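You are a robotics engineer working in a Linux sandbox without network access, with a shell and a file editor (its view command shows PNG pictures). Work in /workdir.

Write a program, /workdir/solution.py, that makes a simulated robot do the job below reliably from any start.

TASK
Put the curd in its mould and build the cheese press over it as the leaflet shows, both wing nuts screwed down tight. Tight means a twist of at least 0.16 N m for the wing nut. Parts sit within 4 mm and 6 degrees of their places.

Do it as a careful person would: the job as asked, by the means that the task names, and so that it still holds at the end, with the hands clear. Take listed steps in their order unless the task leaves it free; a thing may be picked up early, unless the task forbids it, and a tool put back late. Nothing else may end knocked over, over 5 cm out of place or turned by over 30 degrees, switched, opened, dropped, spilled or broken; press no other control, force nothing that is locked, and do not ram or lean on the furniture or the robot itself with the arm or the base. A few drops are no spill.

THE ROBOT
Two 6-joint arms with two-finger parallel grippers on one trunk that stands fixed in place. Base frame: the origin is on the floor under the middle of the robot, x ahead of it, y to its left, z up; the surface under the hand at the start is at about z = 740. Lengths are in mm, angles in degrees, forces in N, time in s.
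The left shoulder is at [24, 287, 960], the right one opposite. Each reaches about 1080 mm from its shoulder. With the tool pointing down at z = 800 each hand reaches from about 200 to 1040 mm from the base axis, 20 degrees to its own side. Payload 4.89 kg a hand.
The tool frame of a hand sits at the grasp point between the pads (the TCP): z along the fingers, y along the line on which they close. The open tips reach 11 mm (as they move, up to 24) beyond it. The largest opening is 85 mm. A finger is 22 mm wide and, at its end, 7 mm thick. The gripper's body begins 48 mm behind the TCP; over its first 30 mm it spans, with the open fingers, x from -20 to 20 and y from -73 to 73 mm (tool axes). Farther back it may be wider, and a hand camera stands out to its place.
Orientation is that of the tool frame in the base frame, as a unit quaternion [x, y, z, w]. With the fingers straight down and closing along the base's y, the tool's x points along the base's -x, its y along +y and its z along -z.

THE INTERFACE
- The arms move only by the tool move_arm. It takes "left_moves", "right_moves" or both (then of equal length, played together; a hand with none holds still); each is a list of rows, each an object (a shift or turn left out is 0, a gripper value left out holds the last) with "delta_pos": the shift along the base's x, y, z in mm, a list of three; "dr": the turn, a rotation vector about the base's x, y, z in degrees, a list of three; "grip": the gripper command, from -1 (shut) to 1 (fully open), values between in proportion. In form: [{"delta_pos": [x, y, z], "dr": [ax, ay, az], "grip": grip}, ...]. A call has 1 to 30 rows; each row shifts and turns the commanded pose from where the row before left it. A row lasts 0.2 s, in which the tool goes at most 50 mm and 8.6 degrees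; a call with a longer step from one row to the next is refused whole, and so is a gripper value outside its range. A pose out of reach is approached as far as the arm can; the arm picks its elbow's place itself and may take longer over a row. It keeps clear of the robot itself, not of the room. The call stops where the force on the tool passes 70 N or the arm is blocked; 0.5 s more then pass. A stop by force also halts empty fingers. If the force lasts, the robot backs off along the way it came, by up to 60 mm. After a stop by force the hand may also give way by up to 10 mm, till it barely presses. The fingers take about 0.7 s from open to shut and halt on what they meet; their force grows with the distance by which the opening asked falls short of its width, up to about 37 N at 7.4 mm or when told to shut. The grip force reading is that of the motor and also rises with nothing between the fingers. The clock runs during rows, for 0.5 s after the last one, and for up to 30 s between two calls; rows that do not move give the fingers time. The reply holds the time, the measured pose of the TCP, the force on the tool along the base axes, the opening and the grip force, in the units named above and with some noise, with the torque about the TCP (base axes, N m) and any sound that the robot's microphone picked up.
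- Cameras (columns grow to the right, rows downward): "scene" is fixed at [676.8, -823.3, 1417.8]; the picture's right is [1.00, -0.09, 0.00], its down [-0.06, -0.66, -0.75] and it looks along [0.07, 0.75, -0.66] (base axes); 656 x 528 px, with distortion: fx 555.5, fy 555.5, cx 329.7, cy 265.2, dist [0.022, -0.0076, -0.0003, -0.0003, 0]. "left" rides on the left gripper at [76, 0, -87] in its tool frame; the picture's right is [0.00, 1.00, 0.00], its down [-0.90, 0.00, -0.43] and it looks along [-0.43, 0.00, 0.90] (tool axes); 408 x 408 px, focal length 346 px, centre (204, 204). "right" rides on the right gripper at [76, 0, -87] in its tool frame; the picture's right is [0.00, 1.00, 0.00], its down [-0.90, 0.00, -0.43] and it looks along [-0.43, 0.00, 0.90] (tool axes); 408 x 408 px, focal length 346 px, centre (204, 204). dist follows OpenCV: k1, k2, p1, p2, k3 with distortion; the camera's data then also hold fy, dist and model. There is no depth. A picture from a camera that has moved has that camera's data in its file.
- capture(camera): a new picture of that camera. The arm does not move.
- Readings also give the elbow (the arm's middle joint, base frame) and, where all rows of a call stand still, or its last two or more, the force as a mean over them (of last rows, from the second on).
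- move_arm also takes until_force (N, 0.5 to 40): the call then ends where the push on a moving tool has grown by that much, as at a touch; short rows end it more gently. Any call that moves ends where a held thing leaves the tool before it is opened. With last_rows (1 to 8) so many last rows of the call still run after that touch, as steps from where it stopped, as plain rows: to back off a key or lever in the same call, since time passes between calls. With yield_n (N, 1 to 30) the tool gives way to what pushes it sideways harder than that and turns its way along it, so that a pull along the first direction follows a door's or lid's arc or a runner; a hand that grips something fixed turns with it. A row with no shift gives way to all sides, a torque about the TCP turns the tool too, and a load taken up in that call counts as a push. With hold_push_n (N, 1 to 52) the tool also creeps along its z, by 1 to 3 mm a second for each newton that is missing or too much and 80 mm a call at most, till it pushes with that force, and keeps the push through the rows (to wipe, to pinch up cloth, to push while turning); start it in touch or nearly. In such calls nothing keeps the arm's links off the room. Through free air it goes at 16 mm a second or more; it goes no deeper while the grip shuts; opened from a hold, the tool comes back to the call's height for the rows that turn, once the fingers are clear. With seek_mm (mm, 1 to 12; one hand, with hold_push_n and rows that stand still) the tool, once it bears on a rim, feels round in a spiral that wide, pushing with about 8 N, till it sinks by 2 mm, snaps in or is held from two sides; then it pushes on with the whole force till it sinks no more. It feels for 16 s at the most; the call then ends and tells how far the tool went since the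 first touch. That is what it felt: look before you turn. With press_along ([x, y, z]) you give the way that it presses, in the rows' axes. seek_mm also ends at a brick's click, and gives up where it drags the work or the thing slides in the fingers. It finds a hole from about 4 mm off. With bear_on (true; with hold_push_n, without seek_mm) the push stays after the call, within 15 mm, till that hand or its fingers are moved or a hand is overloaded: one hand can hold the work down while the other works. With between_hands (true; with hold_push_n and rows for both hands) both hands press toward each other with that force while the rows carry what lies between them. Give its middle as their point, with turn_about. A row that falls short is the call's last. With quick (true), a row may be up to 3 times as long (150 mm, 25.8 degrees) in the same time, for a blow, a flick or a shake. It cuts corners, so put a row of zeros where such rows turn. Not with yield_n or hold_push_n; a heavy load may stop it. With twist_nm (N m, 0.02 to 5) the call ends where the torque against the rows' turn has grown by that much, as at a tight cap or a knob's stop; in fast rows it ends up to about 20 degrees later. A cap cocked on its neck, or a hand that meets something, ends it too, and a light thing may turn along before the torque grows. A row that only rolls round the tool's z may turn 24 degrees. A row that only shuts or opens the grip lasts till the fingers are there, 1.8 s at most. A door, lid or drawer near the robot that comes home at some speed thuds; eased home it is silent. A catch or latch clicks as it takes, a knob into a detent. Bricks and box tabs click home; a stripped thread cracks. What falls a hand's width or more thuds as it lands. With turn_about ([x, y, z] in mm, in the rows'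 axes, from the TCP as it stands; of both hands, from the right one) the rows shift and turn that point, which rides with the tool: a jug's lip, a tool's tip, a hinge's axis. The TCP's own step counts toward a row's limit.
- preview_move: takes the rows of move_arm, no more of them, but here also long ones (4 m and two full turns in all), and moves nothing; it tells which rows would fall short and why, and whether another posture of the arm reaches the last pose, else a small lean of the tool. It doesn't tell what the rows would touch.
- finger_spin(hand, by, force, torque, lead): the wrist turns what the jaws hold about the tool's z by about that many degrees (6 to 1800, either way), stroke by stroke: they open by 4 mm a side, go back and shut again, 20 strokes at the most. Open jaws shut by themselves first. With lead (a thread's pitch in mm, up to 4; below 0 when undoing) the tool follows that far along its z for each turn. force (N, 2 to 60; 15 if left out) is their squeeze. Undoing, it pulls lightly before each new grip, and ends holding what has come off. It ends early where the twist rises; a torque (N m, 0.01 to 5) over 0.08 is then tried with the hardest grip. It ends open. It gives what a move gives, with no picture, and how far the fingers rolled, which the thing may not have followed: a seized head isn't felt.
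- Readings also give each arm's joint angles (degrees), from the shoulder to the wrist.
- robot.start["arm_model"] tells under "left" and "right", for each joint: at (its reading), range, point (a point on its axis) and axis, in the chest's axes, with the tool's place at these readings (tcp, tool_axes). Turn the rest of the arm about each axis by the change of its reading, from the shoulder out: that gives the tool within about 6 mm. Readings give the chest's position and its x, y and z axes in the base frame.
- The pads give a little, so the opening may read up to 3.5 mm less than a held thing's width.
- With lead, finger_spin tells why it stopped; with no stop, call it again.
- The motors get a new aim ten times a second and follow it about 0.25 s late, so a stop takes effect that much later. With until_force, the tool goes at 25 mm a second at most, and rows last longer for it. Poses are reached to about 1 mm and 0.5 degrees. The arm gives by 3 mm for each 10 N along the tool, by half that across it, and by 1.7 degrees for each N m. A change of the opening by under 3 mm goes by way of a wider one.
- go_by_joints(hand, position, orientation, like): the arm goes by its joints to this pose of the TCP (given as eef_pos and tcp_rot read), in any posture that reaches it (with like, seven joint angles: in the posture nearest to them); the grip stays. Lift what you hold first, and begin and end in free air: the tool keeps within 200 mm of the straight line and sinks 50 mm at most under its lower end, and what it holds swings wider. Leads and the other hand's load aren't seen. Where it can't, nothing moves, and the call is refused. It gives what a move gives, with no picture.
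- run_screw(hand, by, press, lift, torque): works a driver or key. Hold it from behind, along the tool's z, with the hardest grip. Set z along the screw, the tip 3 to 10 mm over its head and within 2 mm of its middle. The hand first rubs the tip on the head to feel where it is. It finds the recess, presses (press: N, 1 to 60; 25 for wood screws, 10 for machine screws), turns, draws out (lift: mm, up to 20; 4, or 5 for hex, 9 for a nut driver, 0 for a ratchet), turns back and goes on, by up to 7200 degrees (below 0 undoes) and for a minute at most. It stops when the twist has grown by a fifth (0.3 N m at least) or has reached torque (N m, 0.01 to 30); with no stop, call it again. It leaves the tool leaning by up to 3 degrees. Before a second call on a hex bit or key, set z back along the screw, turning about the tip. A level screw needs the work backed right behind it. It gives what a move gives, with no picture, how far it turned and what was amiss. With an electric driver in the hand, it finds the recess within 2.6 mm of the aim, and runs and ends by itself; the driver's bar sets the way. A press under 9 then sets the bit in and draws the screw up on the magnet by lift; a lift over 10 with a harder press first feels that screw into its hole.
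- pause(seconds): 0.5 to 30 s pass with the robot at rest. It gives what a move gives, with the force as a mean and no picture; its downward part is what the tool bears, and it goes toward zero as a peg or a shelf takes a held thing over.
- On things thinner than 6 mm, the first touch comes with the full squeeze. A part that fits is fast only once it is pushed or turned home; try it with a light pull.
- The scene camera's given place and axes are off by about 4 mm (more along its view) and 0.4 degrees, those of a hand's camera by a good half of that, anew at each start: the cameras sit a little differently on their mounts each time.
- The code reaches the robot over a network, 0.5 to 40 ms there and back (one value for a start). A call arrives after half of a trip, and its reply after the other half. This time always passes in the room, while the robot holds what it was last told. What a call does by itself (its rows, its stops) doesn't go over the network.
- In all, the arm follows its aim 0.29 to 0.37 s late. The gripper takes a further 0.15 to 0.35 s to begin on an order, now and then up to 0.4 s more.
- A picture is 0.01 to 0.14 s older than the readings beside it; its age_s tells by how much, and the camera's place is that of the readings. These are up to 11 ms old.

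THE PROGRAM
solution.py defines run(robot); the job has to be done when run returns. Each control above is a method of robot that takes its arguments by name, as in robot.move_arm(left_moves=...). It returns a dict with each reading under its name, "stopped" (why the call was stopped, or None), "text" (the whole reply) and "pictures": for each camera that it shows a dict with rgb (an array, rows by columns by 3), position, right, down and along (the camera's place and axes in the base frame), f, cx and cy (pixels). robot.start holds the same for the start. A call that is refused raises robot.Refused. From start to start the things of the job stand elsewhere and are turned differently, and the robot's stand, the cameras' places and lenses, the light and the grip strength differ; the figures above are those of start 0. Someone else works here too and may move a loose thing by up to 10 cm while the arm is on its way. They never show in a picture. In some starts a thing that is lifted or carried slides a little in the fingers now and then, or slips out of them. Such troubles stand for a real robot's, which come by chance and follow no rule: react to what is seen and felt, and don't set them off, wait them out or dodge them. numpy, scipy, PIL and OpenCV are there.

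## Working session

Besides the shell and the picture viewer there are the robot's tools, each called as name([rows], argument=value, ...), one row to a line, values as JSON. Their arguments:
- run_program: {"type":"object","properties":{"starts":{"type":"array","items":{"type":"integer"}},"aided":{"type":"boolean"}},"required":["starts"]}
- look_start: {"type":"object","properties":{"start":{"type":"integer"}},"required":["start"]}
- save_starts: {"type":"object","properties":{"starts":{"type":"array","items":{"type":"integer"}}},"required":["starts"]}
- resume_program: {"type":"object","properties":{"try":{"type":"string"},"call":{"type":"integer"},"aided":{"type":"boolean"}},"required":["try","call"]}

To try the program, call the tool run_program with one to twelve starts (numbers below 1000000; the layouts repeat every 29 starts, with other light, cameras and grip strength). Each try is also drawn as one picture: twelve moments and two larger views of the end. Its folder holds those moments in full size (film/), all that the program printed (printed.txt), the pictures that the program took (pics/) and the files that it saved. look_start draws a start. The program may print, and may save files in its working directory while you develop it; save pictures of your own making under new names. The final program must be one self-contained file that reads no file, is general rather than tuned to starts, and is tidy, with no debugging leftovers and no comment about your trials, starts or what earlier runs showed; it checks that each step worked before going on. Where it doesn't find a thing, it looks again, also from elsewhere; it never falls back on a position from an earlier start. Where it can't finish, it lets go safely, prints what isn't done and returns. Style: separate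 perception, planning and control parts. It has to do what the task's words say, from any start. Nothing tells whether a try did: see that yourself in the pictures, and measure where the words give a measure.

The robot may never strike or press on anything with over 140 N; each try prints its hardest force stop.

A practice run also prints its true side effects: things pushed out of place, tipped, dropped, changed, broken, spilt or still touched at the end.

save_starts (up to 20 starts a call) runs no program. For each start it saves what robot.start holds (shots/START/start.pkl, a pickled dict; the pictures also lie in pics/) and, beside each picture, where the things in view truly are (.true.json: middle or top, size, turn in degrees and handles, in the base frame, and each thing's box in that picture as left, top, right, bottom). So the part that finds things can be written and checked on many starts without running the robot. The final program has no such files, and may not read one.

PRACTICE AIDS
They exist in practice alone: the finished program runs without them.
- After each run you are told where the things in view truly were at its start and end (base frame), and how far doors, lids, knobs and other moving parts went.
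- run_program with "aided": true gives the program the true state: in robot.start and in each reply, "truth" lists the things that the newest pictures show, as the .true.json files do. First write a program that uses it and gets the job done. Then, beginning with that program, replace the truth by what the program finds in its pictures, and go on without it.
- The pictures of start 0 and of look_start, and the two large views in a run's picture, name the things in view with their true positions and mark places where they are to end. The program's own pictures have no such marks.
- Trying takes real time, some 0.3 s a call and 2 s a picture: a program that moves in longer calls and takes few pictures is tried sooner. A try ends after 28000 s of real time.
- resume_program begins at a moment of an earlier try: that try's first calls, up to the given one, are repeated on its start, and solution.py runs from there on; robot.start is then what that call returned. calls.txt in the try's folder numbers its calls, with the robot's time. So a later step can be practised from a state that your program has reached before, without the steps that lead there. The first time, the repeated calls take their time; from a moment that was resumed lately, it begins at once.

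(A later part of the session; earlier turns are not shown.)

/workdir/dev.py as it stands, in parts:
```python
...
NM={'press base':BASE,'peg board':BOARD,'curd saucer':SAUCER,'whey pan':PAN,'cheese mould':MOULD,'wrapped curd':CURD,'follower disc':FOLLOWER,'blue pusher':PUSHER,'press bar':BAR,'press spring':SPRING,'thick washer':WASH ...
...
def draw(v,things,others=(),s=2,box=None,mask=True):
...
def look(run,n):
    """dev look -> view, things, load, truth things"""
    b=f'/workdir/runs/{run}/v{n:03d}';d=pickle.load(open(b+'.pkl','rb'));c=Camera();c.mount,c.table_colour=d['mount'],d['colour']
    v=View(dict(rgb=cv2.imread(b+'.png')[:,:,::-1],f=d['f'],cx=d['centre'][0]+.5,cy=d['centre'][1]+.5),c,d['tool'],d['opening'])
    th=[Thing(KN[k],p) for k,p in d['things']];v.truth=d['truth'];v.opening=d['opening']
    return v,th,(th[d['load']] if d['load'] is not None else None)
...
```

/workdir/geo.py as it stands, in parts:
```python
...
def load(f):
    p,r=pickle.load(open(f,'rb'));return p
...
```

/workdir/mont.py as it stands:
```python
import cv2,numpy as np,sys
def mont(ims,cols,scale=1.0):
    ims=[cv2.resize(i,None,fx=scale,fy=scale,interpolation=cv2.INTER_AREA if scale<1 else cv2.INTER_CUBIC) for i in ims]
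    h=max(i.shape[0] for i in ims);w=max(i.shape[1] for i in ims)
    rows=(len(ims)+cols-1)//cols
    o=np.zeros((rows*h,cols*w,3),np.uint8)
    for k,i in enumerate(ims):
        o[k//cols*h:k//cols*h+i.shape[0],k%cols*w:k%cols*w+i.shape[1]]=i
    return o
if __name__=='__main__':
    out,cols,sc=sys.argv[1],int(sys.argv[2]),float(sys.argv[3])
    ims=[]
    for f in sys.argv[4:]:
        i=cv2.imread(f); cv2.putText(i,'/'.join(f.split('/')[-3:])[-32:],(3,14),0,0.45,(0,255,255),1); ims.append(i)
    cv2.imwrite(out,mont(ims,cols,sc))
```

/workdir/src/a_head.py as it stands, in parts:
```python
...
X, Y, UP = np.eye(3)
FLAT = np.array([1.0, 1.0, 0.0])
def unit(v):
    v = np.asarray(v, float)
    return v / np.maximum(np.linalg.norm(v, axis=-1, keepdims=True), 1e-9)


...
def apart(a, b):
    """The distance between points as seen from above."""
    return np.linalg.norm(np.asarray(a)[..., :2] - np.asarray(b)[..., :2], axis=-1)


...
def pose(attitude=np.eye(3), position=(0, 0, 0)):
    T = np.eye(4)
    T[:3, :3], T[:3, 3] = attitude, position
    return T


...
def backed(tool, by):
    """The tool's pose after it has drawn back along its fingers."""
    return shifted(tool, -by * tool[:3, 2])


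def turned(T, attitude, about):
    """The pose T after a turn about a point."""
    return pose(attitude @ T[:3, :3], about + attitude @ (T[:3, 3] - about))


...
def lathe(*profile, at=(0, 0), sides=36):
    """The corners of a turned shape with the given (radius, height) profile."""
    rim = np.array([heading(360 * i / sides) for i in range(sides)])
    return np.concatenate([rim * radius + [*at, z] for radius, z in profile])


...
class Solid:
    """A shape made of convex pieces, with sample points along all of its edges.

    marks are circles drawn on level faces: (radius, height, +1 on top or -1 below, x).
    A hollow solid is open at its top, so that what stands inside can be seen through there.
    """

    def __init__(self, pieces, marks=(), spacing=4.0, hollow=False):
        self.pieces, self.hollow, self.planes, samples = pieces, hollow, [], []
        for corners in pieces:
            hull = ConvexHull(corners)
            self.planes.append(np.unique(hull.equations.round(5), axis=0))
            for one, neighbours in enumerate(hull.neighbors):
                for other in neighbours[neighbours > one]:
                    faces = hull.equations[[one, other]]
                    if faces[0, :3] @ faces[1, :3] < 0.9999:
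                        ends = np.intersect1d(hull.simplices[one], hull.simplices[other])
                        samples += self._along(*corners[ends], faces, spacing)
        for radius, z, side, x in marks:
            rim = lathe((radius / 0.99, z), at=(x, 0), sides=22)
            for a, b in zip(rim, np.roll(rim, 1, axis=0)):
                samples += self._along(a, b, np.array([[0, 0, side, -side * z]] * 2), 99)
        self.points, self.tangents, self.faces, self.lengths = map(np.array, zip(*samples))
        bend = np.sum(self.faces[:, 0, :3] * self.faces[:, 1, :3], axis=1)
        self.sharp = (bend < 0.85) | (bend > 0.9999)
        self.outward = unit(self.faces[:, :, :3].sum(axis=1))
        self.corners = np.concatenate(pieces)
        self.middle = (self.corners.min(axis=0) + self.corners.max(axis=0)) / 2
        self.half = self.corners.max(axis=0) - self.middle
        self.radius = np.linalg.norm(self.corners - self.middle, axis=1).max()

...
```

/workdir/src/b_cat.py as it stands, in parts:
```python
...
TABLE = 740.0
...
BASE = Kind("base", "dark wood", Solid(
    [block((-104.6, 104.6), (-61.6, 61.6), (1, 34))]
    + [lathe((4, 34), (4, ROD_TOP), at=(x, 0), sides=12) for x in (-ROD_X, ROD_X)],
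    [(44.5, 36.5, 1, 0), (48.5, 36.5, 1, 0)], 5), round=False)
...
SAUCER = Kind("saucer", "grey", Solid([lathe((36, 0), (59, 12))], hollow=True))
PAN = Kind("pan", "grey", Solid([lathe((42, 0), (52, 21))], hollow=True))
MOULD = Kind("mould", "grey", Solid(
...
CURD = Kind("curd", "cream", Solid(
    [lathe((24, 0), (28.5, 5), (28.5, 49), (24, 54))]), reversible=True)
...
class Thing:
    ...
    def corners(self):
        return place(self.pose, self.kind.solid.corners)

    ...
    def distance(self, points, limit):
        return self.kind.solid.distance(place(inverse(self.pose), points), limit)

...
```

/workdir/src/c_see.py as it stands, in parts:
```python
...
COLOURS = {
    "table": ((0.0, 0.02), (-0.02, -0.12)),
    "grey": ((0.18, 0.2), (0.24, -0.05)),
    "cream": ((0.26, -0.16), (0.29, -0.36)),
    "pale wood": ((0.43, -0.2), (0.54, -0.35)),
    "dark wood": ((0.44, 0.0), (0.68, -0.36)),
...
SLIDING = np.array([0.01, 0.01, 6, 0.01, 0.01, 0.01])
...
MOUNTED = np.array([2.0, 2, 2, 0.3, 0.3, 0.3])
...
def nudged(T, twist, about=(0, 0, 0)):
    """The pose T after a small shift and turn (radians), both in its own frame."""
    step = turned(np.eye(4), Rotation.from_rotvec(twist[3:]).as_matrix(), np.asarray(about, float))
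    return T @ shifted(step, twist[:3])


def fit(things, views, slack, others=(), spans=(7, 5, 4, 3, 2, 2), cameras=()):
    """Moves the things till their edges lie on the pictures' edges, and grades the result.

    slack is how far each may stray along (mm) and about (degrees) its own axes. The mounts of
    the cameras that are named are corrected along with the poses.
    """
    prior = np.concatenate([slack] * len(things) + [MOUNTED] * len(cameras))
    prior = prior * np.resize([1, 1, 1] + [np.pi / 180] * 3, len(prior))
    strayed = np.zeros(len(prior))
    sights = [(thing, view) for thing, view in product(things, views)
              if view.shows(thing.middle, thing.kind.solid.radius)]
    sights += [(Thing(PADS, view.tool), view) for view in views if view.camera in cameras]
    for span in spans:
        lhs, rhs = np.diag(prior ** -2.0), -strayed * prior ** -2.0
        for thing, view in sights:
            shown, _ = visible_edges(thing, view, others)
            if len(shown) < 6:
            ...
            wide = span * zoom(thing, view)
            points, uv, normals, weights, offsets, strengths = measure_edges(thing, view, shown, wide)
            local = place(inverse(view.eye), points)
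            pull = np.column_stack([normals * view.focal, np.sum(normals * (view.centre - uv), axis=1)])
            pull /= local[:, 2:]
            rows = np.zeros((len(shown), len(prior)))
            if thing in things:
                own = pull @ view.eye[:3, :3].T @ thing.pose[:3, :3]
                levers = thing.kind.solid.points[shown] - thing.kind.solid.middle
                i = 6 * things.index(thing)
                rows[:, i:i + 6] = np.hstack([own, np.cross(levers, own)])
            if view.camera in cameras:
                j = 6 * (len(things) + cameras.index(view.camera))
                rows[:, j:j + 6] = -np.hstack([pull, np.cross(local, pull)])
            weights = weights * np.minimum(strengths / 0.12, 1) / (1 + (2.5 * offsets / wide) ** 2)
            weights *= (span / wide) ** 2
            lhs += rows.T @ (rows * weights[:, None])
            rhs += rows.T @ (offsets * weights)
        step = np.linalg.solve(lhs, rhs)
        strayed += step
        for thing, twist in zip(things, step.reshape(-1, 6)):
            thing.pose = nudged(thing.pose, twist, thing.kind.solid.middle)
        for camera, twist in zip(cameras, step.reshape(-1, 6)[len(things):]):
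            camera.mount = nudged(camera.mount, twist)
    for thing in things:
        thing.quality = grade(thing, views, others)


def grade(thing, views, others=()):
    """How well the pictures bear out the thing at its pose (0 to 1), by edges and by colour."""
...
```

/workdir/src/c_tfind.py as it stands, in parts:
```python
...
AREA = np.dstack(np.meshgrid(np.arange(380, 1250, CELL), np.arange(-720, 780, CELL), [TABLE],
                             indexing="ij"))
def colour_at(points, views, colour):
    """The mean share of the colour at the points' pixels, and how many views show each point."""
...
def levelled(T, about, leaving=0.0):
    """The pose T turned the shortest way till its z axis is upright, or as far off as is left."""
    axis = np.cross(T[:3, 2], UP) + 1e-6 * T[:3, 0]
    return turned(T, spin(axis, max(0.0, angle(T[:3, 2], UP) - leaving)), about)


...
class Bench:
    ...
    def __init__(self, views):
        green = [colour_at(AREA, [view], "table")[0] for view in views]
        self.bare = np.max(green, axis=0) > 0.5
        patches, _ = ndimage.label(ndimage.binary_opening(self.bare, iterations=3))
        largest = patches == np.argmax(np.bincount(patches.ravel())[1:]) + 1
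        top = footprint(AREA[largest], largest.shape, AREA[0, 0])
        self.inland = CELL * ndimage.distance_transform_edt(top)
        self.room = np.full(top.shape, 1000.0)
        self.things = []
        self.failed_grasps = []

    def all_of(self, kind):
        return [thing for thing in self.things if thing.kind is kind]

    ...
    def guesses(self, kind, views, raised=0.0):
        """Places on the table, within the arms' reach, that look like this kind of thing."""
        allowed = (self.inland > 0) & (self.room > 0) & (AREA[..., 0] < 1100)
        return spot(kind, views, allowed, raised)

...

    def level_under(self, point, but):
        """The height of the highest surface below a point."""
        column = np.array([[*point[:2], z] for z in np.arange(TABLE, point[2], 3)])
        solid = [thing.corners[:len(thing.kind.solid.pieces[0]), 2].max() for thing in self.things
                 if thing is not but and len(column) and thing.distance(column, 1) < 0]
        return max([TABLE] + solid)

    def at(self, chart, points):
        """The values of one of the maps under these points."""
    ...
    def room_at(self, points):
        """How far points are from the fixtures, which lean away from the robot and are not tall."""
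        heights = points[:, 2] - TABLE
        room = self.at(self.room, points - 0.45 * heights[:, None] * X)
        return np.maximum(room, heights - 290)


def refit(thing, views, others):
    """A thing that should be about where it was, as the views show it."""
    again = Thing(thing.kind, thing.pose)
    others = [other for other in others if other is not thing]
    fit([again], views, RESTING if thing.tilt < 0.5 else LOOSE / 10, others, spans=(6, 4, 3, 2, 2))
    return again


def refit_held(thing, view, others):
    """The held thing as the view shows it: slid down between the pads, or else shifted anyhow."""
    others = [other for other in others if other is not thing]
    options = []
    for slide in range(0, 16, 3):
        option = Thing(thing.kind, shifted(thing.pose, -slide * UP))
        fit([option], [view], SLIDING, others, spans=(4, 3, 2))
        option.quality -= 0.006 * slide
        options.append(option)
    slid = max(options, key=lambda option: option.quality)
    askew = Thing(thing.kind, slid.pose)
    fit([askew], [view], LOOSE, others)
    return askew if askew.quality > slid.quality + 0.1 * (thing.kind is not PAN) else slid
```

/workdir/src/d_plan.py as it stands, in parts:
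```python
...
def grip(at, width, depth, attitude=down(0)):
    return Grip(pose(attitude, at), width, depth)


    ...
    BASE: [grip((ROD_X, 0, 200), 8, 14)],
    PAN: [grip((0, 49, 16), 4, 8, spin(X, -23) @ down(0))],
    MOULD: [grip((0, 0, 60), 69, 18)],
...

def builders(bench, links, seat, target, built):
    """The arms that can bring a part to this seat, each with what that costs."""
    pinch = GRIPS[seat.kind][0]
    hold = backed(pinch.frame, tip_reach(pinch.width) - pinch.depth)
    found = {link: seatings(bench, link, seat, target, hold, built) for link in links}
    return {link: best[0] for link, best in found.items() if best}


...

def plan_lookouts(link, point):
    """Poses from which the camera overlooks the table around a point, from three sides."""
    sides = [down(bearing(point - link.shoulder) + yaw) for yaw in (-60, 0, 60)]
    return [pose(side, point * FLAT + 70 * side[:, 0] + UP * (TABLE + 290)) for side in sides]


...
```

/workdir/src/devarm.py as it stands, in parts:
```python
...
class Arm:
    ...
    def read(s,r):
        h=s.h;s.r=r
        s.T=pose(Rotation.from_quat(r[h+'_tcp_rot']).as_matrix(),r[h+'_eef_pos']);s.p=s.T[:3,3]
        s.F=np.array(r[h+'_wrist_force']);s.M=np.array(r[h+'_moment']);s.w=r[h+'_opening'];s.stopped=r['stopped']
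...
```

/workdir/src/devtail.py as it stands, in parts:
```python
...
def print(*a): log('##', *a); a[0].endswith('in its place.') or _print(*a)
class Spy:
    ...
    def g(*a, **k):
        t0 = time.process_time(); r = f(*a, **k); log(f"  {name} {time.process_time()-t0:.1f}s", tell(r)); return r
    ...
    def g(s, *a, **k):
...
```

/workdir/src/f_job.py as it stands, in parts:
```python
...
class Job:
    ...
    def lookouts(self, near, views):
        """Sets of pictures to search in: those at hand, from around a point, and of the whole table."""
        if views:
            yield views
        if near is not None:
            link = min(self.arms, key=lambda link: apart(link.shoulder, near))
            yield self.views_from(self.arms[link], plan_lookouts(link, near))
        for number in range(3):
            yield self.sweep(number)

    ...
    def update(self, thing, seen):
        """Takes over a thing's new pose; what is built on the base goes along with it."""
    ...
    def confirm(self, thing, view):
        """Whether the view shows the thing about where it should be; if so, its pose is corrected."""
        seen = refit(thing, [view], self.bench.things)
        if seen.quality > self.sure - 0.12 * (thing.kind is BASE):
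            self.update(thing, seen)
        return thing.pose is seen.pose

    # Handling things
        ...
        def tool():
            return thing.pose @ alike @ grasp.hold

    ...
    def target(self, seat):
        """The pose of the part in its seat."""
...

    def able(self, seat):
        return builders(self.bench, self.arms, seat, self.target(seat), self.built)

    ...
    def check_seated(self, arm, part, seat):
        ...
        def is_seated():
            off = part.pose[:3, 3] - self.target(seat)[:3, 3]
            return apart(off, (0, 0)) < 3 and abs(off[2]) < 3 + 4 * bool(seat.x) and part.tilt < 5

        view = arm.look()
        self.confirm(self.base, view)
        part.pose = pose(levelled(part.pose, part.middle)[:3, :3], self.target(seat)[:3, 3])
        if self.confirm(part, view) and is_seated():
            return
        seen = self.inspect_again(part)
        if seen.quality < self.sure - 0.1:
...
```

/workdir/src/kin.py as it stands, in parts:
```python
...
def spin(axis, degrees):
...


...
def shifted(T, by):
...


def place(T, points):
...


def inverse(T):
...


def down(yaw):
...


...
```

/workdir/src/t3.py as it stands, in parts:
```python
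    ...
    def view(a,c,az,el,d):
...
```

```bash
cd /workdir && sed -n 56,77p src/t1.py | cut -c1-260; grep -n "turn\|spin" runs/013_start24/*.txt | grep -v calls.txt | tail -14 | cut -c1-260
```

```text
        thread(R,f'was{k}',pose(down(ya-90),at(rods[k],959-1+24)),33,9)

    def turn(a,deg,dz=0,n=9,**k):
        r=a.rows([dict(dr=[0,0,-deg/n],delta_pos=[0,0,-dz/n])]*n,**k);a.show(f'turn{deg}');return r
    pick(R,'nut0',pose(down(-75),[548,-153,741.5+24]),34);R.cap('nut0_held')
    T=pose(down(110),at(rods[0],959+1.5+24))
    R.go(shifted(T,[0,0,60]));R.cap('nut0_a');R.fine(shifted(T,[0,0,4]));R.cap('nut0_b');R.go(shifted(T,[0,0,-5]),step=1,until_force=3);R.show('touch');R.cap('nut0_c')
    for i in range(3):
        turn(R,90,n=6,hold_push_n=4);tru(R,'nut0',T[:3,3])
    z=R.p[2];R.rows([dict(delta_pos=[0,0,0.7])]*4,until_force=3);R.show('pull');R.go(pose(R.aim[:3,:3],at(R.p,z)))
    for i in range(14):
        R.grip(50);turn(R,-180);R.grip(0);R.show('grip')
        r=turn(R,180,1,twist_nm=0.25)
        if i%3==0 or r['stopped']: tru(R,'nut0',T[:3,3])
        if r['stopped']: log(r['text'][-600:]);break
    R.grip(50);R.by([0,0,60]);R.cap('nut0_d')
    pick(R,'nut1',pose(down(37),[647,-457,741.5+24]),34)
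    T=pose(down(110),at(rods[1],959+1.5+24))
    R.go(shifted(T,[0,0,60]));R.fine(shifted(T,[0,0,4]));R.go(shifted(T,[0,0,-5]),step=1,until_force=3);R.show('touch');tru(R,'nut1',T[:3,3])
    for i in range(2):
        r=robot.finger_spin(hand='right',by=720,force=20,torque=0.25,lead=2);R.read(r);R.aim=R.T.copy();R.show('spin');log([l for l in r['text'].split('\n') if not l.startswith(('left','right','chest'))]);tru(R,'nut1',T[:3,3])
    R.grip(50);R.by([0,0,60]);R.cap('nut1_d')
runs/013_start24/log.txt:121:turn180      t=454.6 p=[796.8 -11.1 975.9] aim=[-1.  -0.4 -0.6] F=[3.1 2.4 0.1] M=[ 0.01 -0.06  0.01] w=14.8 gf=21.5  
runs/013_start24/log.txt:122:turn-180     t=458.5 p=[796.5 -12.2 975.5] aim=[-0.7  0.7 -0.2] F=[ 0.  -0.4 -1. ] M=[-0.05  0.07 -0.01] w=50.1 gf=0.1  
runs/013_start24/log.txt:124:turn180      t=462.6 p=[796.1 -11.1 975.5] aim=[-0.3 -0.4 -1.2] F=[3.2 2.9 0.7] M=[ 0.03 -0.01  0.02] w=14.9 gf=21.9  
runs/013_start24/log.txt:126:turn-180     t=466.9 p=[795.3 -11.5 975.8] aim=[ 0.5  0.  -1.5] F=[ 0.  -0.5 -0.6] M=[ 0.    0.01 -0.01] w=50.3 gf=0.1  
runs/013_start24/log.txt:128:turn180      t=471.3 p=[796.9 -10.6 975.2] aim=[-1.1 -0.9 -1.9] F=[4.4 3.1 1.9] M=[ 0.02 -0.04  0.04] w=14.8 gf=22.2  
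runs/013_start24/log.txt:129:turn-180     t=475.6 p=[795.9 -11.7 974.6] aim=[-0.1  0.2 -1.3] F=[-0.1 -0.8  0.4] M=[0.   0.02 0.01] w=49.8 gf=0.1  
runs/013_start24/log.txt:131:turn180      t=479.6 p=[796.9 -10.9 974. ] aim=[-1.1 -0.6 -1.7] F=[2.9 1.8 1.5] M=[0.02 0.01 0.03] w=15.0 gf=21.9  
runs/013_start24/log.txt:132:turn-180     t=483.9 p=[795.7 -12.7 973.6] aim=[ 0.1  1.2 -1.3] F=[-0.7  0.   0.2] M=[ 0.   -0.03  0.01] w=49.9 gf=0.2  
runs/013_start24/log.txt:134:turn180      t=487.8 p=[797.6 -11.1 973. ] aim=[-1.8 -0.4 -1.7] F=[5.9 3.3 0.1] M=[ 0.1  -0.12  0.05] w=14.6 gf=21.3  
runs/013_start24/log.txt:136:turn-180     t=491.9 p=[794.9 -10.9 972. ] aim=[ 0.9 -0.6 -0.7] F=[-0.5  0.6 -0.4] M=[-0.03  0.   -0.01] w=49.7 gf=0.1  
runs/013_start24/log.txt:138:turn180      t=495.3 p=[797.  -11.7 972.4] aim=[0. 0. 0.] F=[ 1.6 -1.   0.3] M=[ 0.01  0.   -0.2 ] w=15.0 gf=21.5 stopped in row 8 (right hand): the torque grew by the amount asked; the commanded pose is now the measured one 
runs/013_start24/log.txt:148:right joints allow a turn about the tool's z of: [60.0, -280.0]
runs/013_start24/log.txt:158:spin         t=567.5 p=[ 673.8 -108.6  980.4] aim=[0. 0. 0.] F=[-0.2 -0.5 -0.3] M=[ 0.02 -0.02 -0.04] w=25.2 gf=0.0  
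runs/013_start24/log.txt:161:spin         t=618.7 p=[ 674.  -108.7  980.2] aim=[0. 0. 0.] F=[-0.1 -0.2  0.2] M=[ 0.    0.03 -0.01] w=23.3 gf=0.1  
```

```bash
cd /workdir && cat > tmp/ed.py <<'EOF'
import re,sys
def sub(f,a,b,n=1):
    p='/workdir/src/'+f;s=open(p).read()
    assert s.count(a)>=1,(f,a)
    assert n!=1 or s.count(a)==1,(f,a,s.count(a))
    open(p,'w').write(s.replace(a,b))
EOF
cat > tmp/e1.py <<'EOF'
from ed import sub
sub('c_see.py','''def fit(things, views, slack, others=(), spans=(7, 5, 4, 3, 2, 2), cameras=()):
    """Moves the things till their edges lie on the pictures' edges, and grades the result.

    slack is how far each may stray along (mm) and about (degrees) its own axes. The mounts of
    the cameras that are named are corrected along with the poses.
    """
    prior = np.concatenate([slack] * len(things) + [MOUNTED] * len(cameras))
    prior = prior * np.resize([1, 1, 1] + [np.pi / 180] * 3, len(prior))
''','''def fit(things, views, slack, others=(), spans=(7, 5, 4, 3, 2, 2), cameras=(), pivot=None):
    """Moves the things till their edges lie on the pictures' edges, and grades the result.

    slack is how far each may stray along (mm) and about (degrees) its own axes, through its middle
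    or through the pivot. The mounts of the cameras that are named are corrected with the poses.
    """
    pivots = {thing: thing.kind.solid.middle if pivot is None else pivot for thing in things}
    prior = np.ravel([[*slack[:5], 0.01 if thing.kind.round else slack[5]] for thing in things]
                     + [MOUNTED] * len(cameras))
    prior = prior * np.resize([1, 1, 1] + [np.pi / 180] * 3, len(prior))
''')
sub('c_see.py','levers = thing.kind.solid.points[shown] - thing.kind.solid.middle','levers = thing.kind.solid.points[shown] - pivots[thing]')
sub('c_see.py','nudged(thing.pose, twist, thing.kind.solid.middle)','nudged(thing.pose, twist, pivots[thing])')
sub('c_see.py','''LOOSE = ''','''HANGING = np.array([0.1, 0.1, 2, 2, 2, 0.01])
LOOSE = ''')
sub('c_tfind.py','''    options = []
    for slide in range(0, 16, 3):
        option = Thing(thing.kind, shifted(thing.pose, -slide * UP))
        fit([option], [view], SLIDING, others, spans=(4, 3, 2))
''','''    slack = HANGING if thing.kind is PAN else SLIDING
    pinched = place(inverse(thing.pose) @ view.tool, (0, 0, 16))
    options = []
    for slide in range(0, 16, 3):
        option = Thing(thing.kind, shifted(thing.pose, slide * view.tool[:3, 2]))
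        fit([option], [view], slack, others, spans=(6, 4, 3, 2), pivot=pinched)
''')
sub('c_tfind.py',"slid.quality + 0.1 * (thing.kind is not PAN) else","slid.quality + 0.1 else")
EOF
cd tmp && python3 e1.py && cd .. && export OMP_NUM_THREADS=1 OPENBLAS_NUM_THREADS=1 && cat > tmp/held.py <<'EOF'
exec(open('dev.py').read())
import os
kinds=sys.argv[1].split(',')
for r in sys.argv[2:]:
  for d in sorted(glob.glob(f'runs/{r}*')):
    for f in sorted(glob.glob(d+'/v*.pkl')):
        D=pickle.load(open(f,'rb'))
        if D['load'] is None or D['things'][D['load']][0] not in kinds: continue
        v,th,ld=look(d[5:],int(f[-7:-4]));u=[u for u in v.truth if NM.get(u['name']) is ld.kind]
        if not u: continue
        u=min(u,key=lambda u:np.linalg.norm(u['centre']-ld.middle));s=refit_held(ld,v,th)
        a=Thing(ld.kind,s.pose);fit([a],[v],LOOSE,[t for t in th if t is not ld])
        print(d[5:],f[-8:-4],ld.kind.name,'prior',ld.middle-u['centre'],'fit',s.middle-u['centre'],f'q{s.quality:.2f} tilt{s.tilt:.1f}/{u["tilt"]} loose',a.middle-u['centre'],f'q{a.quality:.2f} tilt{a.tilt:.1f}')
EOF
python3 tmp/held.py pan,curd 016
```

```text
016_start20 v029 pan prior [-0.95 -2.34  3.77] fit [ -2.26 -10.57  -1.65] q0.66 tilt6.3/4 loose [ -2.86 -13.85  -3.2 ] q0.59 tilt9.6
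016_start20 v037 curd prior [-0.04 -0.37  0.6 ] fit [-0.04 -0.37  0.66] q0.87 tilt0.2/0 loose [ 0.04 -0.4   0.52] q0.87 tilt0.2
016_start24 v029 pan prior [ 0.18 -2.44  3.99] fit [ 0.38 -2.58  5.57] q0.57 tilt2.6/4 loose [  1.77 -10.27   0.17] q0.48 tilt7.8
016_start24 v037 curd prior [ 0.12 -0.15  0.01] fit [ 0.12 -0.15 -0.09] q0.88 tilt0.3/1 loose [ 0.17 -0.18 -0.09] q0.88 tilt0.6
016_start25 v049 pan prior [-0.64 -1.83  3.23] fit [  1.57 -10.2   -4.02] q0.61 tilt8.8/4 loose [  2.02 -12.01  -4.95] q0.68 tilt10.8
016_start53 v035 pan prior [-1.45 -1.87  3.27] fit [  0.69 -12.92  -7.16] q0.59 tilt6.4/4 loose [  1.61 -13.7   -8.34] q0.59 tilt8.3
```

```bash
cd /workdir && export OMP_NUM_THREADS=1 OPENBLAS_NUM_THREADS=1 && cat > tmp/pan.py <<'EOF'
exec(open('dev.py').read())
ims=[]
for r,n in (('016_start20',29),('016_start25',49)):
    v,th,ld=look(r,n);u=[u for u in v.truth if u['name']=='whey pan'][0];print(u)
    pin=place(v.tool,(0,0,16));ax=v.tool[:3,0]
    for s in (4,-4):
        t=Thing(PAN,turned(ld.pose,spin(ax,s),pin));print(s,t.middle-u['centre'],t.corners[:,2].min(),t.corners[:,2].max(),grade(t,[v]))
        if np.linalg.norm(t.middle-u['centre'])<4: ims.append(draw(v,[t],[],3,box=(t.middle,260)));g=t
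    s=refit_held(ld,v,th);ims.append(draw(v,[s],[],3,box=(g.middle,260)))
cv2.imwrite('tmp/o.png',mont(ims,2,0.9))
EOF
python3 tmp/pan.py
```

```text
{'name': 'whey pan', 'centre': [637.0, -74.0, 808.0], 'size': [104.0, 104.0, 21.0], 'yaw': -110.0, 'tilt': 4, 'foot_top_z': [794.0, 822.0]}
4 [-1.05 -2.58  7.2 ] 801.6758588866848 829.4496300020628 0.5137484378949785
-4 [-0.76 -1.88  0.36] 795.0724877237761 822.3103896224997 0.3469434576132241
{'name': 'whey pan', 'centre': [774.0, 63.0, 809.0], 'size': [104.0, 104.0, 21.0], 'yaw': 134.0, 'tilt': 4, 'foot_top_z': [794.0, 824.0]}
4 [-0.73 -2.07  6.66] 802.1669213275584 829.8815851714998 0.3853812163517919
-4 [-0.5  -1.35 -0.18] 795.5115741758007 822.8081485785222 0.27043802459220373
```

View /workdir/tmp/o.png

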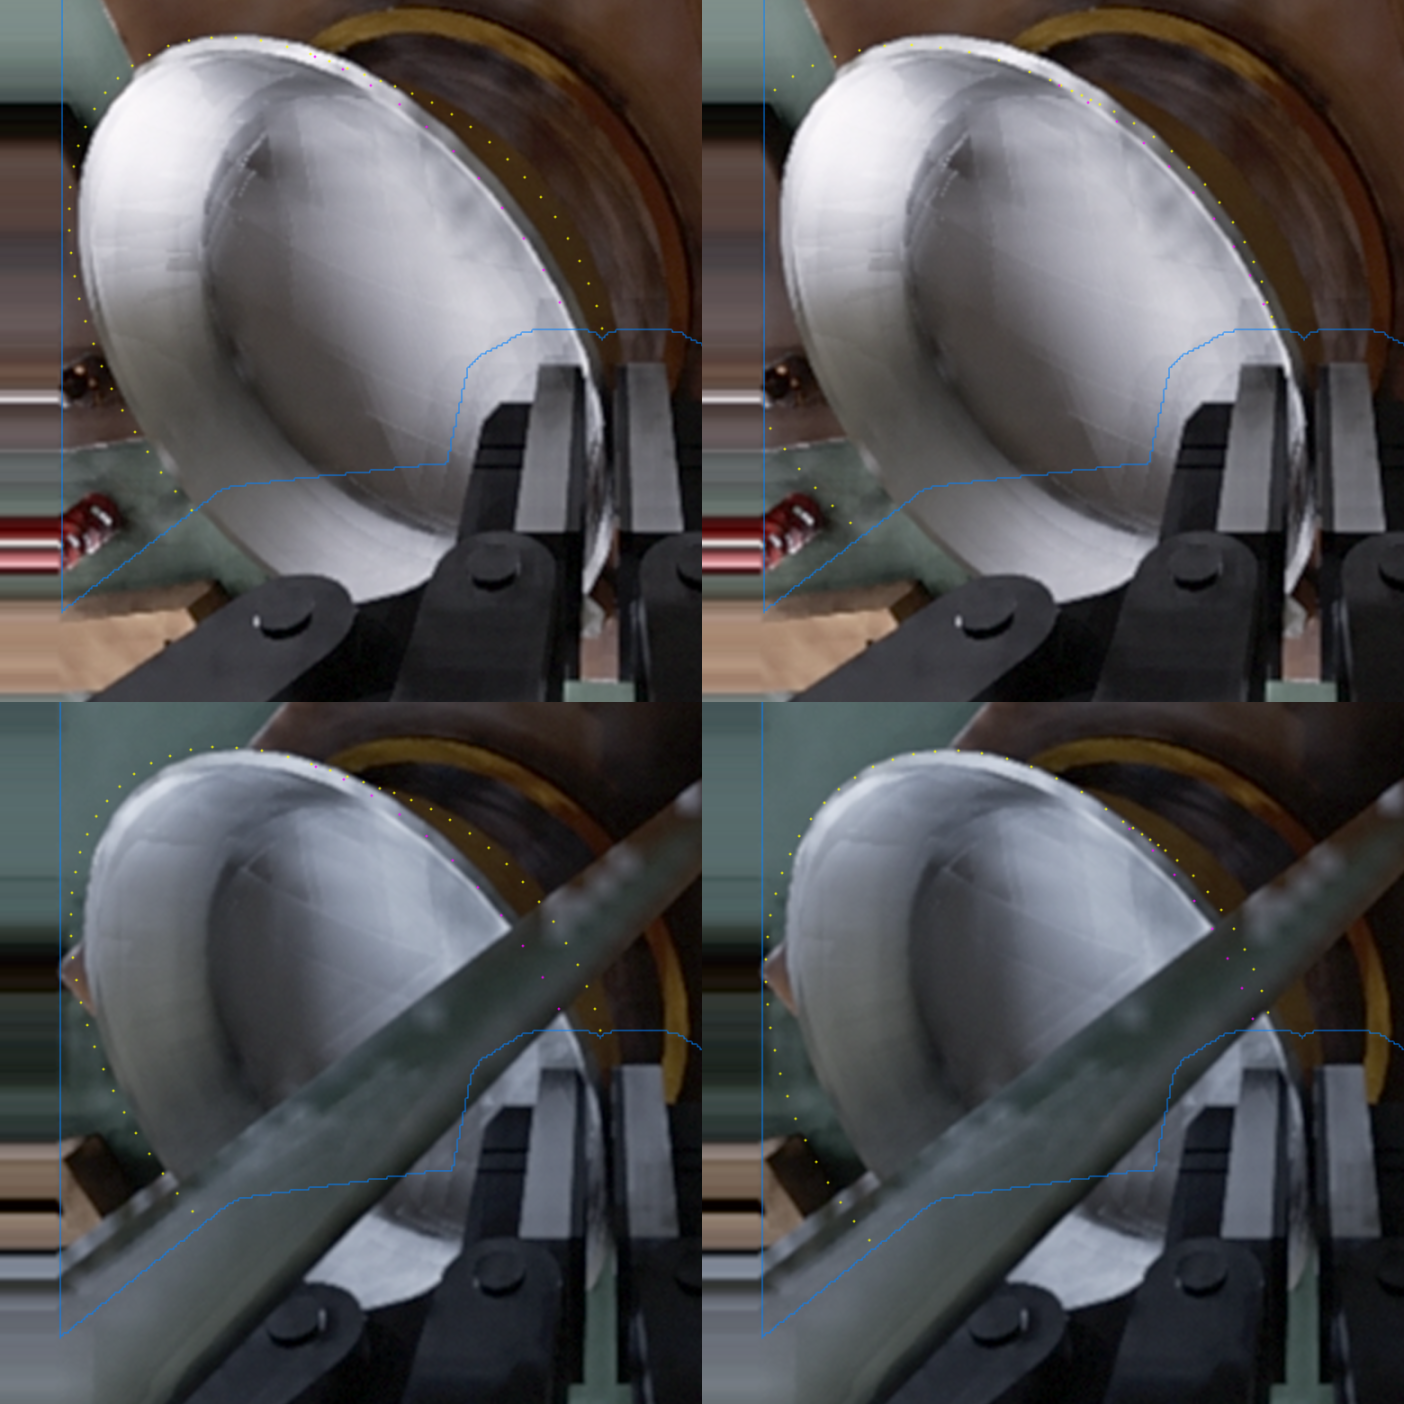

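```bash
cd /workdir && cat > tmp/e2.py <<'EOF'
from ed import sub
sub('a_head.py','''    A hollow solid is open at its top, so that what stands inside can be seen through there.
    """

    def __init__(self, pieces, marks=(), spacing=4.0, hollow=False):''','''    A hollow solid is open at its top, so that what stands inside can be seen through there.
    Edges lower than seen_from are left out: a wall that mirrors the ground shows no foot.
    """

    def __init__(self, pieces, marks=(), spacing=4.0, hollow=False, seen_from=-np.inf):''')
sub('a_head.py','''        self.points, self.tangents,''','''        samples = [sample for sample in samples if sample[0][2] > seen_from]
        self.points, self.tangents,''')
sub('b_cat.py','''Solid([lathe((42, 0), (52, 21))], hollow=True))''','''Solid([lathe((42, 0), (52, 20.3))], hollow=True, seen_from=1))''')
EOF
cd tmp && python3 e2.py && cd .. && export OMP_NUM_THREADS=1 OPENBLAS_NUM_THREADS=1 && cat > tmp/pan2.py <<'EOF'
exec(open('dev.py').read())
for r,n in (('016_start20',29),('016_start24',29),('016_start25',49),('016_start53',35)):
    v,th,ld=look(r,n);u=[u for u in v.truth if u['name']=='whey pan'][0]
    pin=place(v.tool,(0,0,16));ax=v.tool[:3,0]
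    ld.pose=shifted(turned(ld.pose,spin(ax,-4),pin),1.7*unit(v.tool[:3,1]*FLAT))
    s=refit_held(ld,v,th);print(r,ld.middle-u['centre'],f'{grade(ld,[v],th):.2f}',s.middle-u['centre'],f'{s.quality:.2f} {s.tilt:.1f}')
    for back in (4,8):
        l2=Thing(PAN,backed(pose(v.tool[:3,:3],ld.pose[:3,3]),back));l2.pose[:3,:3]=ld.pose[:3,:3]
        s=refit_held(l2,v,[t for t in th if t is not ld]);print('     slid',back,s.middle-u['centre'],f'{s.quality:.2f} {s.tilt:.1f}')
    for k in (n-2,n-1,n+1):
        v,th,ld=look(r,k);u=[u for u in v.truth if u['name']=='whey pan'][0];p=[t for t in th if t.kind is PAN][0]
        if k>n: b=[t for t in th if t.kind is BASE][0];p.pose=pose(position=b.pose[:3,3]+34*UP)
        s=refit(p,[v],th);print('   rest',k,s.middle-u['centre'],f'{s.quality:.2f}',u['tilt'])
EOF
python3 tmp/pan2.py
```

```text
016_start20 [-0.1  -0.28  0.01] 0.83 [-0.45 -1.55 -0.39] 0.77 4.3
     slid 4 [-0.36 -1.14 -0.15] 0.77 4.2
     slid 8 [-0.29 -0.78  0.66] 0.72 5.0
   rest 27 [ 0.04  0.81 -0.85] 0.89 0
   rest 28 [-0.23  0.74 -0.85] 0.89 0
   rest 30 [ 0.25  0.94 -0.85] 0.89 0
016_start24 [ 0.59 -0.26  0.23] 0.69 [ 0.49 -0.21  1.25] 0.70 5.1
     slid 4 [0.86 1.48 2.62] 0.77 5.2
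     slid 8 [ 0.29 -2.99 -1.12] 0.78 4.7
   rest 27 [-0.13  0.69 -0.85] 0.93 0
   rest 28 [-0.26  0.4  -0.85] 0.89 0
   rest 30 [ 0.31  0.18 -0.85] 0.90 0
016_start25 [-0.03  0.31 -0.53] 0.69 [0.25 0.35 0.61] 0.72 5.6
     slid 4 [0.58 1.97 2.57] 0.73 6.4
     slid 8 [0.57 2.25 3.16] 0.71 6.8
   rest 47 [ 0.05  0.39 -0.85] 0.89 0
   rest 48 [ 0.54 -0.02 -0.85] 0.87 0
   rest 50 [ 0.37 -1.65 -2.85] 0.62 2
016_start53 [-1.02  0.32 -0.49] 0.64 [-0.74  0.36  0.84] 0.70 5.7
     slid 4 [-0.57  2.03  2.51] 0.74 6.3
     slid 8 [-0.56  2.33  2.94] 0.72 6.5
   rest 33 [-0.23  0.69 -0.85] 0.89 0
   rest 34 [-0.14  0.48 -0.85] 0.88 0
   rest 36 [  0.62 -10.22  -2.85] 0.14 4
```

```bash
cd /workdir && export OMP_NUM_THREADS=1 OPENBLAS_NUM_THREADS=1 && sed -i 's/for slide in range(0, 16, 3):/for slide in range(0, 16, 2):/' src/c_tfind.py && for h in "0.02, 0.02, 0.02, 0.02, 0.02" "0.05, 0.05, 0.05, 0.1, 0.1" "0.02, 0.02, 0.02, 0.3, 0.3"; do sed -i "s/^HANGING = .*/HANGING = np.array([$h, 0.01])/" src/c_see.py; echo $h; python3 tmp/pan2.py | grep -v rest; done
```

```text
0.02, 0.02, 0.02, 0.02, 0.02
016_start20 [-0.1  -0.28  0.01] 0.83 [-0.11 -0.28  0.01] 0.83 3.8
     slid 4 [-0.11 -0.28  0.01] 0.81 3.8
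     slid 8 [-0.11 -0.28  0.01] 0.79 3.8
016_start24 [ 0.59 -0.26  0.23] 0.69 [ 0.58 -0.26  0.23] 0.69 3.8
     slid 4 [ 0.37 -4.48 -2.48] 0.79 4.3
     slid 8 [ 0.36 -4.14 -2.2 ] 0.79 4.4
016_start25 [-0.03  0.31 -0.53] 0.69 [ 0.77 -4.48 -3.73] 0.82 4.4
     slid 4 [ 0.78 -4.91 -4.15] 0.83 4.2
     slid 8 [ 0.77 -4.56 -3.81] 0.82 4.3
016_start53 [-1.02  0.32 -0.49] 0.64 [ 0.08 -4.46 -3.68] 0.77 4.2
     slid 4 [ 0.08 -4.41 -3.62] 0.76 4.3
     slid 8 [ 0.07 -4.32 -3.55] 0.76 4.3
0.05, 0.05, 0.05, 0.1, 0.1
016_start20 [-0.1  -0.28  0.01] 0.83 [-0.12 -0.29  0.07] 0.86 3.8
     slid 4 [-0.12 -0.28  0.07] 0.84 3.8
     slid 8 [-0.12 -0.27  0.07] 0.81 3.7
016_start24 [ 0.59 -0.26  0.23] 0.69 [ 0.54 -0.24  0.24] 0.74 3.8
     slid 4 [ 0.54 -0.24  0.24] 0.71 3.8
     slid 8 [ 0.53 -0.24  0.24] 0.69 3.8
016_start25 [-0.03  0.31 -0.53] 0.69 [ 0.78 -4.64 -3.77] 0.82 4.5
     slid 4 [ 0.77 -4.88 -4.13] 0.83 4.2
     slid 8 [ 0.77 -4.47 -3.72] 0.82 4.3
016_start53 [-1.02  0.32 -0.49] 0.64 [ 0.08 -4.44 -3.67] 0.77 4.2
     slid 4 [ 0.06 -4.34 -3.56] 0.76 4.3
     slid 8 [ 0.08 -4.38 -3.62] 0.76 4.2
0.02, 0.02, 0.02, 0.3, 0.3
016_start20 [-0.1  -0.28  0.01] 0.83 [-0.08 -0.32  0.12] 0.88 3.7
     slid 4 [-0.1  -0.3   0.13] 0.86 3.7
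     slid 8 [-0.11 -0.29  0.13] 0.83 3.7
016_start24 [ 0.59 -0.26  0.23] 0.69 [ 0.61 -0.27  0.28] 0.73 3.8
     slid 4 [0.91 1.42 2.88] 0.73 5.1
     slid 8 [ 0.58 -0.26  0.28] 0.71 3.8
016_start25 [-0.03  0.31 -0.53] 0.69 [ 0.77 -4.52 -3.78] 0.82 4.3
     slid 4 [0.22 1.15 0.69] 0.73 4.7
     slid 8 [ 0.74 -5.67 -4.35] 0.82 4.8
016_start53 [-1.02  0.32 -0.49] 0.64 [ 0.08 -4.36 -3.58] 0.76 4.3
     slid 4 [-0.84  1.15  0.86] 0.72 4.6
     slid 8 [-0.87  1.11  0.87] 0.67 4.6
```

```bash
cd /workdir && export OMP_NUM_THREADS=1 OPENBLAS_NUM_THREADS=1 && sed -i "s/^HANGING = .*/HANGING = np.array([0.03, 0.03, 0.03, 0.2, 0.2, 0.01])/" src/c_see.py && cat > tmp/pan3.py <<'EOF'
exec(open('dev.py').read())
V=[]
for r,n in (('016_start20',29),('016_start24',29),('016_start25',49),('016_start53',35)):
    for k in (n-2,n-1,n,n+1):
        v,th,ld=look(r,k);u=[u for u in v.truth if u['name']=='whey pan'][0]
        if k==n:
            T=shifted(turned(ld.pose,spin(v.tool[:3,0],-4),place(v.tool,(0,0,16))),1.7*unit(v.tool[:3,1]*FLAT))
        elif u['tilt']: continue
        else: T=pose(position=[*u['centre'][:2],u['foot_top_z'][0]])
        V.append((v,[t for t in th if t.kind is not PAN],T))
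for r in (50,50.5,51,51.5,52):
  for z in (20,21):
    PAN.solid=Solid([lathe((42,0),(r,z))],hollow=True,seen_from=1);E=[];Q=[]
    for v,th,T in V:
        t=Thing(PAN,T);fit([t],[v],np.array([5,5,5,.01,.01,.01]),th,spans=(4,3,2,2));E.append([apart(t.pose[:3,3],T[:3,3]),t.pose[2,3]-T[2,3]]);Q.append(t.quality)
    print(r,z,np.mean(E,0),np.std(E,0),np.mean(Q).round(3))
EOF
python3 tmp/pan3.py
```

```text
50 20 [1.83 2.62] [0.57 0.92] 0.797
50 21 [2.01 1.9 ] [0.38 0.37] 0.805
50.5 20 [1.19 1.39] [0.45 0.96] 0.759
50.5 21 [0.85 0.79] [0.26 0.29] 0.798
51 20 [1.23 1.3 ] [0.96 0.9 ] 0.783
51 21 [ 0.69 -0.07] [0.68 0.68] 0.79
51.5 20 [1.8 1.4] [0.4  0.77] 0.868
51.5 21 [ 0.94 -0.81] [0.42 0.6 ] 0.732
52 20 [0.9  0.42] [0.52 0.63] 0.871
52 21 [ 0.91 -0.68] [0.68 0.7 ] 0.86
```

```bash
cd /workdir && export OMP_NUM_THREADS=1 OPENBLAS_NUM_THREADS=1 && sed -i 's/^for r in (50,50.5,51,51.5,52):/for r,ri in product((51.5,52),(48.5,49,49.5,50)):/; s/for z in (20,21):/for z in (20,20.5):/; s/(r,z))\],hollow/(r,z))],[(ri,z,1,0)],hollow/; s/print(r,z,/print(r,ri,z,/' tmp/pan3.py && python3 tmp/pan3.py
```

```text
51.5 48.5 20 [1.83 1.5 ] [0.42 0.64] 0.791
51.5 48.5 20.5 [1.66 0.79] [0.52 0.82] 0.768
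51.5 49 20 [1.78 1.52] [0.45 0.44] 0.81
51.5 49 20.5 [1.64 0.77] [0.5  0.81] 0.772
51.5 49.5 20 [1.72 1.52] [0.43 0.44] 0.824
51.5 49.5 20.5 [1.56 0.72] [0.52 0.84] 0.783
51.5 50 20 [1.72 1.46] [0.4  0.74] 0.803
51.5 50 20.5 [1.48 0.78] [0.52 0.77] 0.78
52 48.5 20 [0.82 0.64] [0.32 0.35] 0.793
52 48.5 20.5 [0.83 0.07] [0.32 0.41] 0.787
52 49 20 [0.84 0.61] [0.33 0.36] 0.802
52 49 20.5 [0.83 0.1 ] [0.34 0.36] 0.8
52 49.5 20 [0.82 0.56] [0.32 0.34] 0.818
52 49.5 20.5 [0.82 0.06] [0.32 0.34] 0.817
52 50 20 [0.76 0.57] [0.27 0.31] 0.831
52 50 20.5 [0.77 0.08] [0.28 0.32] 0.83
```

```bash
cd /workdir && cat > tmp/e3.py <<'EOF'
from ed import sub
sub('b_cat.py','''Solid([lathe((42, 0), (52, 20.3))], hollow=True, seen_from=1))''','''Solid(
    [lathe((42, 0), (52.2, 20.5))], [(50, 20.5, 1, 0)], hollow=True, seen_from=1))''')
sub('d_plan.py','grip((0, 49, 16), 4, 8, spin(X, -23) @ down(0))','grip((0, 47.3, 16), 4, 8, spin(X, -26.5) @ down(0))')
# wall
sub('c_tfind.py','''        self.room = np.full(top.shape, 1000.0)
''','''        self.room = np.full(top.shape, 1000.0)
        self.wall = AREA[top][:, 1].max() + 80  # a wall runs along the table's left end
''')
sub('c_tfind.py','''        """How far points are from the fixtures, which lean away from the robot and are not tall."""''','''        """How far points are from the wall and from the fixtures, which lean back and are not tall."""''')
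sub('c_tfind.py','''        return np.maximum(room, heights - 290)''','''        return np.minimum(np.maximum(room, heights - 290), self.wall - points[:, 1])''')
sub('c_tfind.py','allowed = (self.inland > 0) &','allowed = (self.inland > 6) &')
sub('c_tfind.py','''    def level_under(self, point, but):
        """The height of the highest surface below a point."""
        column = np.array([[*point[:2], z] for z in np.arange(TABLE, point[2], 3)])
        solid = [thing.corners[:len(thing.kind.solid.pieces[0]), 2].max() for thing in self.things
                 if thing is not but and len(column) and thing.distance(column, 1) < 0]
        return max([TABLE] + solid)

''','')
sub('d_plan.py','''def plan_lookouts(link, point):
    """Poses from which the camera overlooks the table around a point, from three sides."""
''','''def plan_lookouts(bench, link, point):
    """Poses from which the camera overlooks the table around a point, from three sides."""
    point = np.minimum(point, [np.inf, bench.wall - 240, np.inf])
''')
sub('f_job.py','plan_lookouts(link, near)','plan_lookouts(self.bench, link, near)')
sub('f_job.py','''        return builders(self.bench, self.arms, seat, self.target(seat), self.built)''','''        ignored = self.built + self.bench.all_of(seat.kind)
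        return builders(self.bench, self.arms, seat, self.target(seat), ignored)''')
sub('d_plan.py','''def builders(bench, links, seat, target, built):''','''def builders(bench, links, seat, target, ignored):''')
sub('d_plan.py','''target, hold, built) for link''','''target, hold, ignored) for link''')
sub('f_job.py','''        if seen.quality > self.sure - 0.12 * (thing.kind is BASE):
            self.update(thing, seen)
        return thing.pose is seen.pose
''','''        found = seen.quality > self.sure - 0.12 * (thing.kind is BASE)
        if found and (seen.quality > 0.68 or apart(seen.corners, thing.corners).max() > 2.5):
            self.update(thing, seen)
        return found
''')
sub('f_job.py','''        """Whether the view shows the thing about where it should be; if so, its pose is corrected."""''','''        """Whether the view shows the thing about where it should be. Its pose is corrected,
        unless a poor view merely agrees with it."""''')
sub('f_job.py','''            return apart(off, (0, 0)) < 3 and abs(off[2]) < 3 + 4 * bool(seat.x) and part.tilt < 5

        view = arm.look()
        self.confirm(self.base, view)
        part.pose = pose(levelled(part.pose, part.middle)[:3, :3], self.target(seat)[:3, 3])
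        if self.confirm(part, view) and is_seated():
            return
''','''            lean = 1.5 if part.kind is PAN else 5
            return apart(off, (0, 0)) < 3 and abs(off[2]) < 3 + 4 * bool(seat.x) and part.tilt < lean

        view = arm.look()
        self.confirm(self.base, view)
        part.pose = pose(levelled(part.pose, part.middle)[:3, :3], self.target(seat)[:3, 3])
        if part.kind is CURD and shows_top(part, view):
            return
        seen = refit(part, [view], self.bench.things)
        self.update(part, seen)
        if seen.quality > self.sure + 0.2 * (part.kind is PAN) and is_seated():
            return
''')
sub('c_tfind.py','''def refit_held(''','''def shows_top(thing, view):
    """Whether the view has the colour of a round thing all over the middle of its top."""
    radius, _, height = thing.kind.solid.half
    top = place(thing.pose, lathe((0.2 * radius, 2 * height), (0.45 * radius, 2 * height)))
    return colour_at(top, [view], thing.kind.colour)[0].mean() > 0.4


def refit_held(''')
EOF
cd tmp && python3 e3.py && cd .. && export OMP_NUM_THREADS=1 OPENBLAS_NUM_THREADS=1 && python3 tmp/pan2.py && cat > tmp/curd.py <<'EOF'
exec(open('dev.py').read())
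for r in ('016_start20','016_start24'):
  for k in (34,38,39,40,41):
    v,th,ld=look(r,k);b=[t for t in th if t.kind is BASE][0];t=Thing(CURD,pose(position=b.pose[:3,3]+42*UP))
    top=place(t.pose,lathe((6,54),(13,54)));print(r,k,shows_top(t,v),{c:round(float(colour_at(top,[v],c)[0].mean()),2) for c in COLOURS})
EOF
python3 tmp/curd.py
```

```text
016_start20 [-0.1  -0.29  0.11] 0.79 [-0.08 -0.29  0.07] 0.80 3.9
     slid 4 [-0.09 -0.29  0.08] 0.78 3.9
     slid 8 [-0.1  -0.28  0.07] 0.75 3.9
   rest 27 [ 0.12  0.82 -0.75] 0.79 0
   rest 28 [-0.14  0.69 -0.75] 0.78 0
   rest 30 [ 0.34  0.92 -0.75] 0.81 0
016_start24 [ 0.59 -0.27  0.33] 0.67 [ 0.42 -1.1  -1.18] 0.79 3.4
     slid 4 [ 0.43 -1.08 -1.19] 0.76 3.4
     slid 8 [ 0.43 -1.06 -1.19] 0.73 3.4
   rest 27 [-0.03  0.75 -0.75] 0.82 0
   rest 28 [-0.16  0.41 -0.75] 0.85 0
   rest 30 [ 0.5   0.25 -0.75] 0.80 0
016_start25 [-0.03  0.31 -0.43] 0.59 [ 1.   -1.78 -2.08] 0.80 4.0
     slid 4 [ 1.05 -4.   -3.84] 0.77 3.9
     slid 8 [ 1.05 -3.99 -3.83] 0.78 3.9
   rest 47 [ 0.13  0.43 -0.75] 0.79 0
   rest 48 [ 0.63 -0.01 -0.75] 0.82 0
   rest 50 [ 0.68 -1.82 -2.75] 0.61 2
016_start53 [-1.02  0.31 -0.39] 0.56 [ 0.29 -4.38 -3.79] 0.69 4.3
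     slid 4 [ 0.27 -4.12 -3.46] 0.69 4.4
     slid 8 [ 0.26 -4.05 -3.4 ] 0.68 4.5
   rest 33 [-0.1   0.73 -0.75] 0.81 0
   rest 34 [-0.09  0.43 -0.75] 0.84 0
   rest 36 [  0.54 -10.16  -2.75] 0.14 4
016_start20 34 False {'table': 0.06, 'grey': 0.69, 'cream': 0.12, 'pale wood': 0.02, 'dark wood': 0.1, 'brass': 0.0, 'red': 0.0, 'blue': 0.0}
016_start20 38 True {'table': 0.0, 'grey': 0.04, 'cream': 0.7, 'pale wood': 0.13, 'dark wood': 0.01, 'brass': 0.13, 'red': 0.0, 'blue': 0.0}
016_start20 39 True {'table': 0.0, 'grey': 0.01, 'cream': 0.69, 'pale wood': 0.07, 'dark wood': 0.0, 'brass': 0.23, 'red': 0.0, 'blue': 0.0}
016_start20 40 True {'table': 0.0, 'grey': 0.01, 'cream': 0.72, 'pale wood': 0.07, 'dark wood': 0.0, 'brass': 0.21, 'red': 0.0, 'blue': 0.0}
016_start20 41 True {'table': 0.0, 'grey': 0.01, 'cream': 0.72, 'pale wood': 0.06, 'dark wood': 0.0, 'brass': 0.21, 'red': 0.0, 'blue': 0.0}
016_start24 34 False {'table': 0.09, 'grey': 0.63, 'cream': 0.12, 'pale wood': 0.03, 'dark wood': 0.13, 'brass': 0.0, 'red': 0.0, 'blue': 0.0}
016_start24 38 True {'table': 0.0, 'grey': 0.04, 'cream': 0.67, 'pale wood': 0.15, 'dark wood': 0.01, 'brass': 0.14, 'red': 0.0, 'blue': 0.0}
016_start24 39 True {'table': 0.0, 'grey': 0.0, 'cream': 0.67, 'pale wood': 0.08, 'dark wood': 0.0, 'brass': 0.24, 'red': 0.0, 'blue': 0.0}
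016_start24 40 True {'table': 0.0, 'grey': 0.01, 'cream': 0.64, 'pale wood': 0.1, 'dark wood': 0.0, 'brass': 0.25, 'red': 0.0, 'blue': 0.0}
016_start24 41 True {'table': 0.0, 'grey': 0.01, 'cream': 0.66, 'pale wood': 0.09, 'dark wood': 0.0, 'brass': 0.24, 'red': 0.0, 'blue': 0.0}
```

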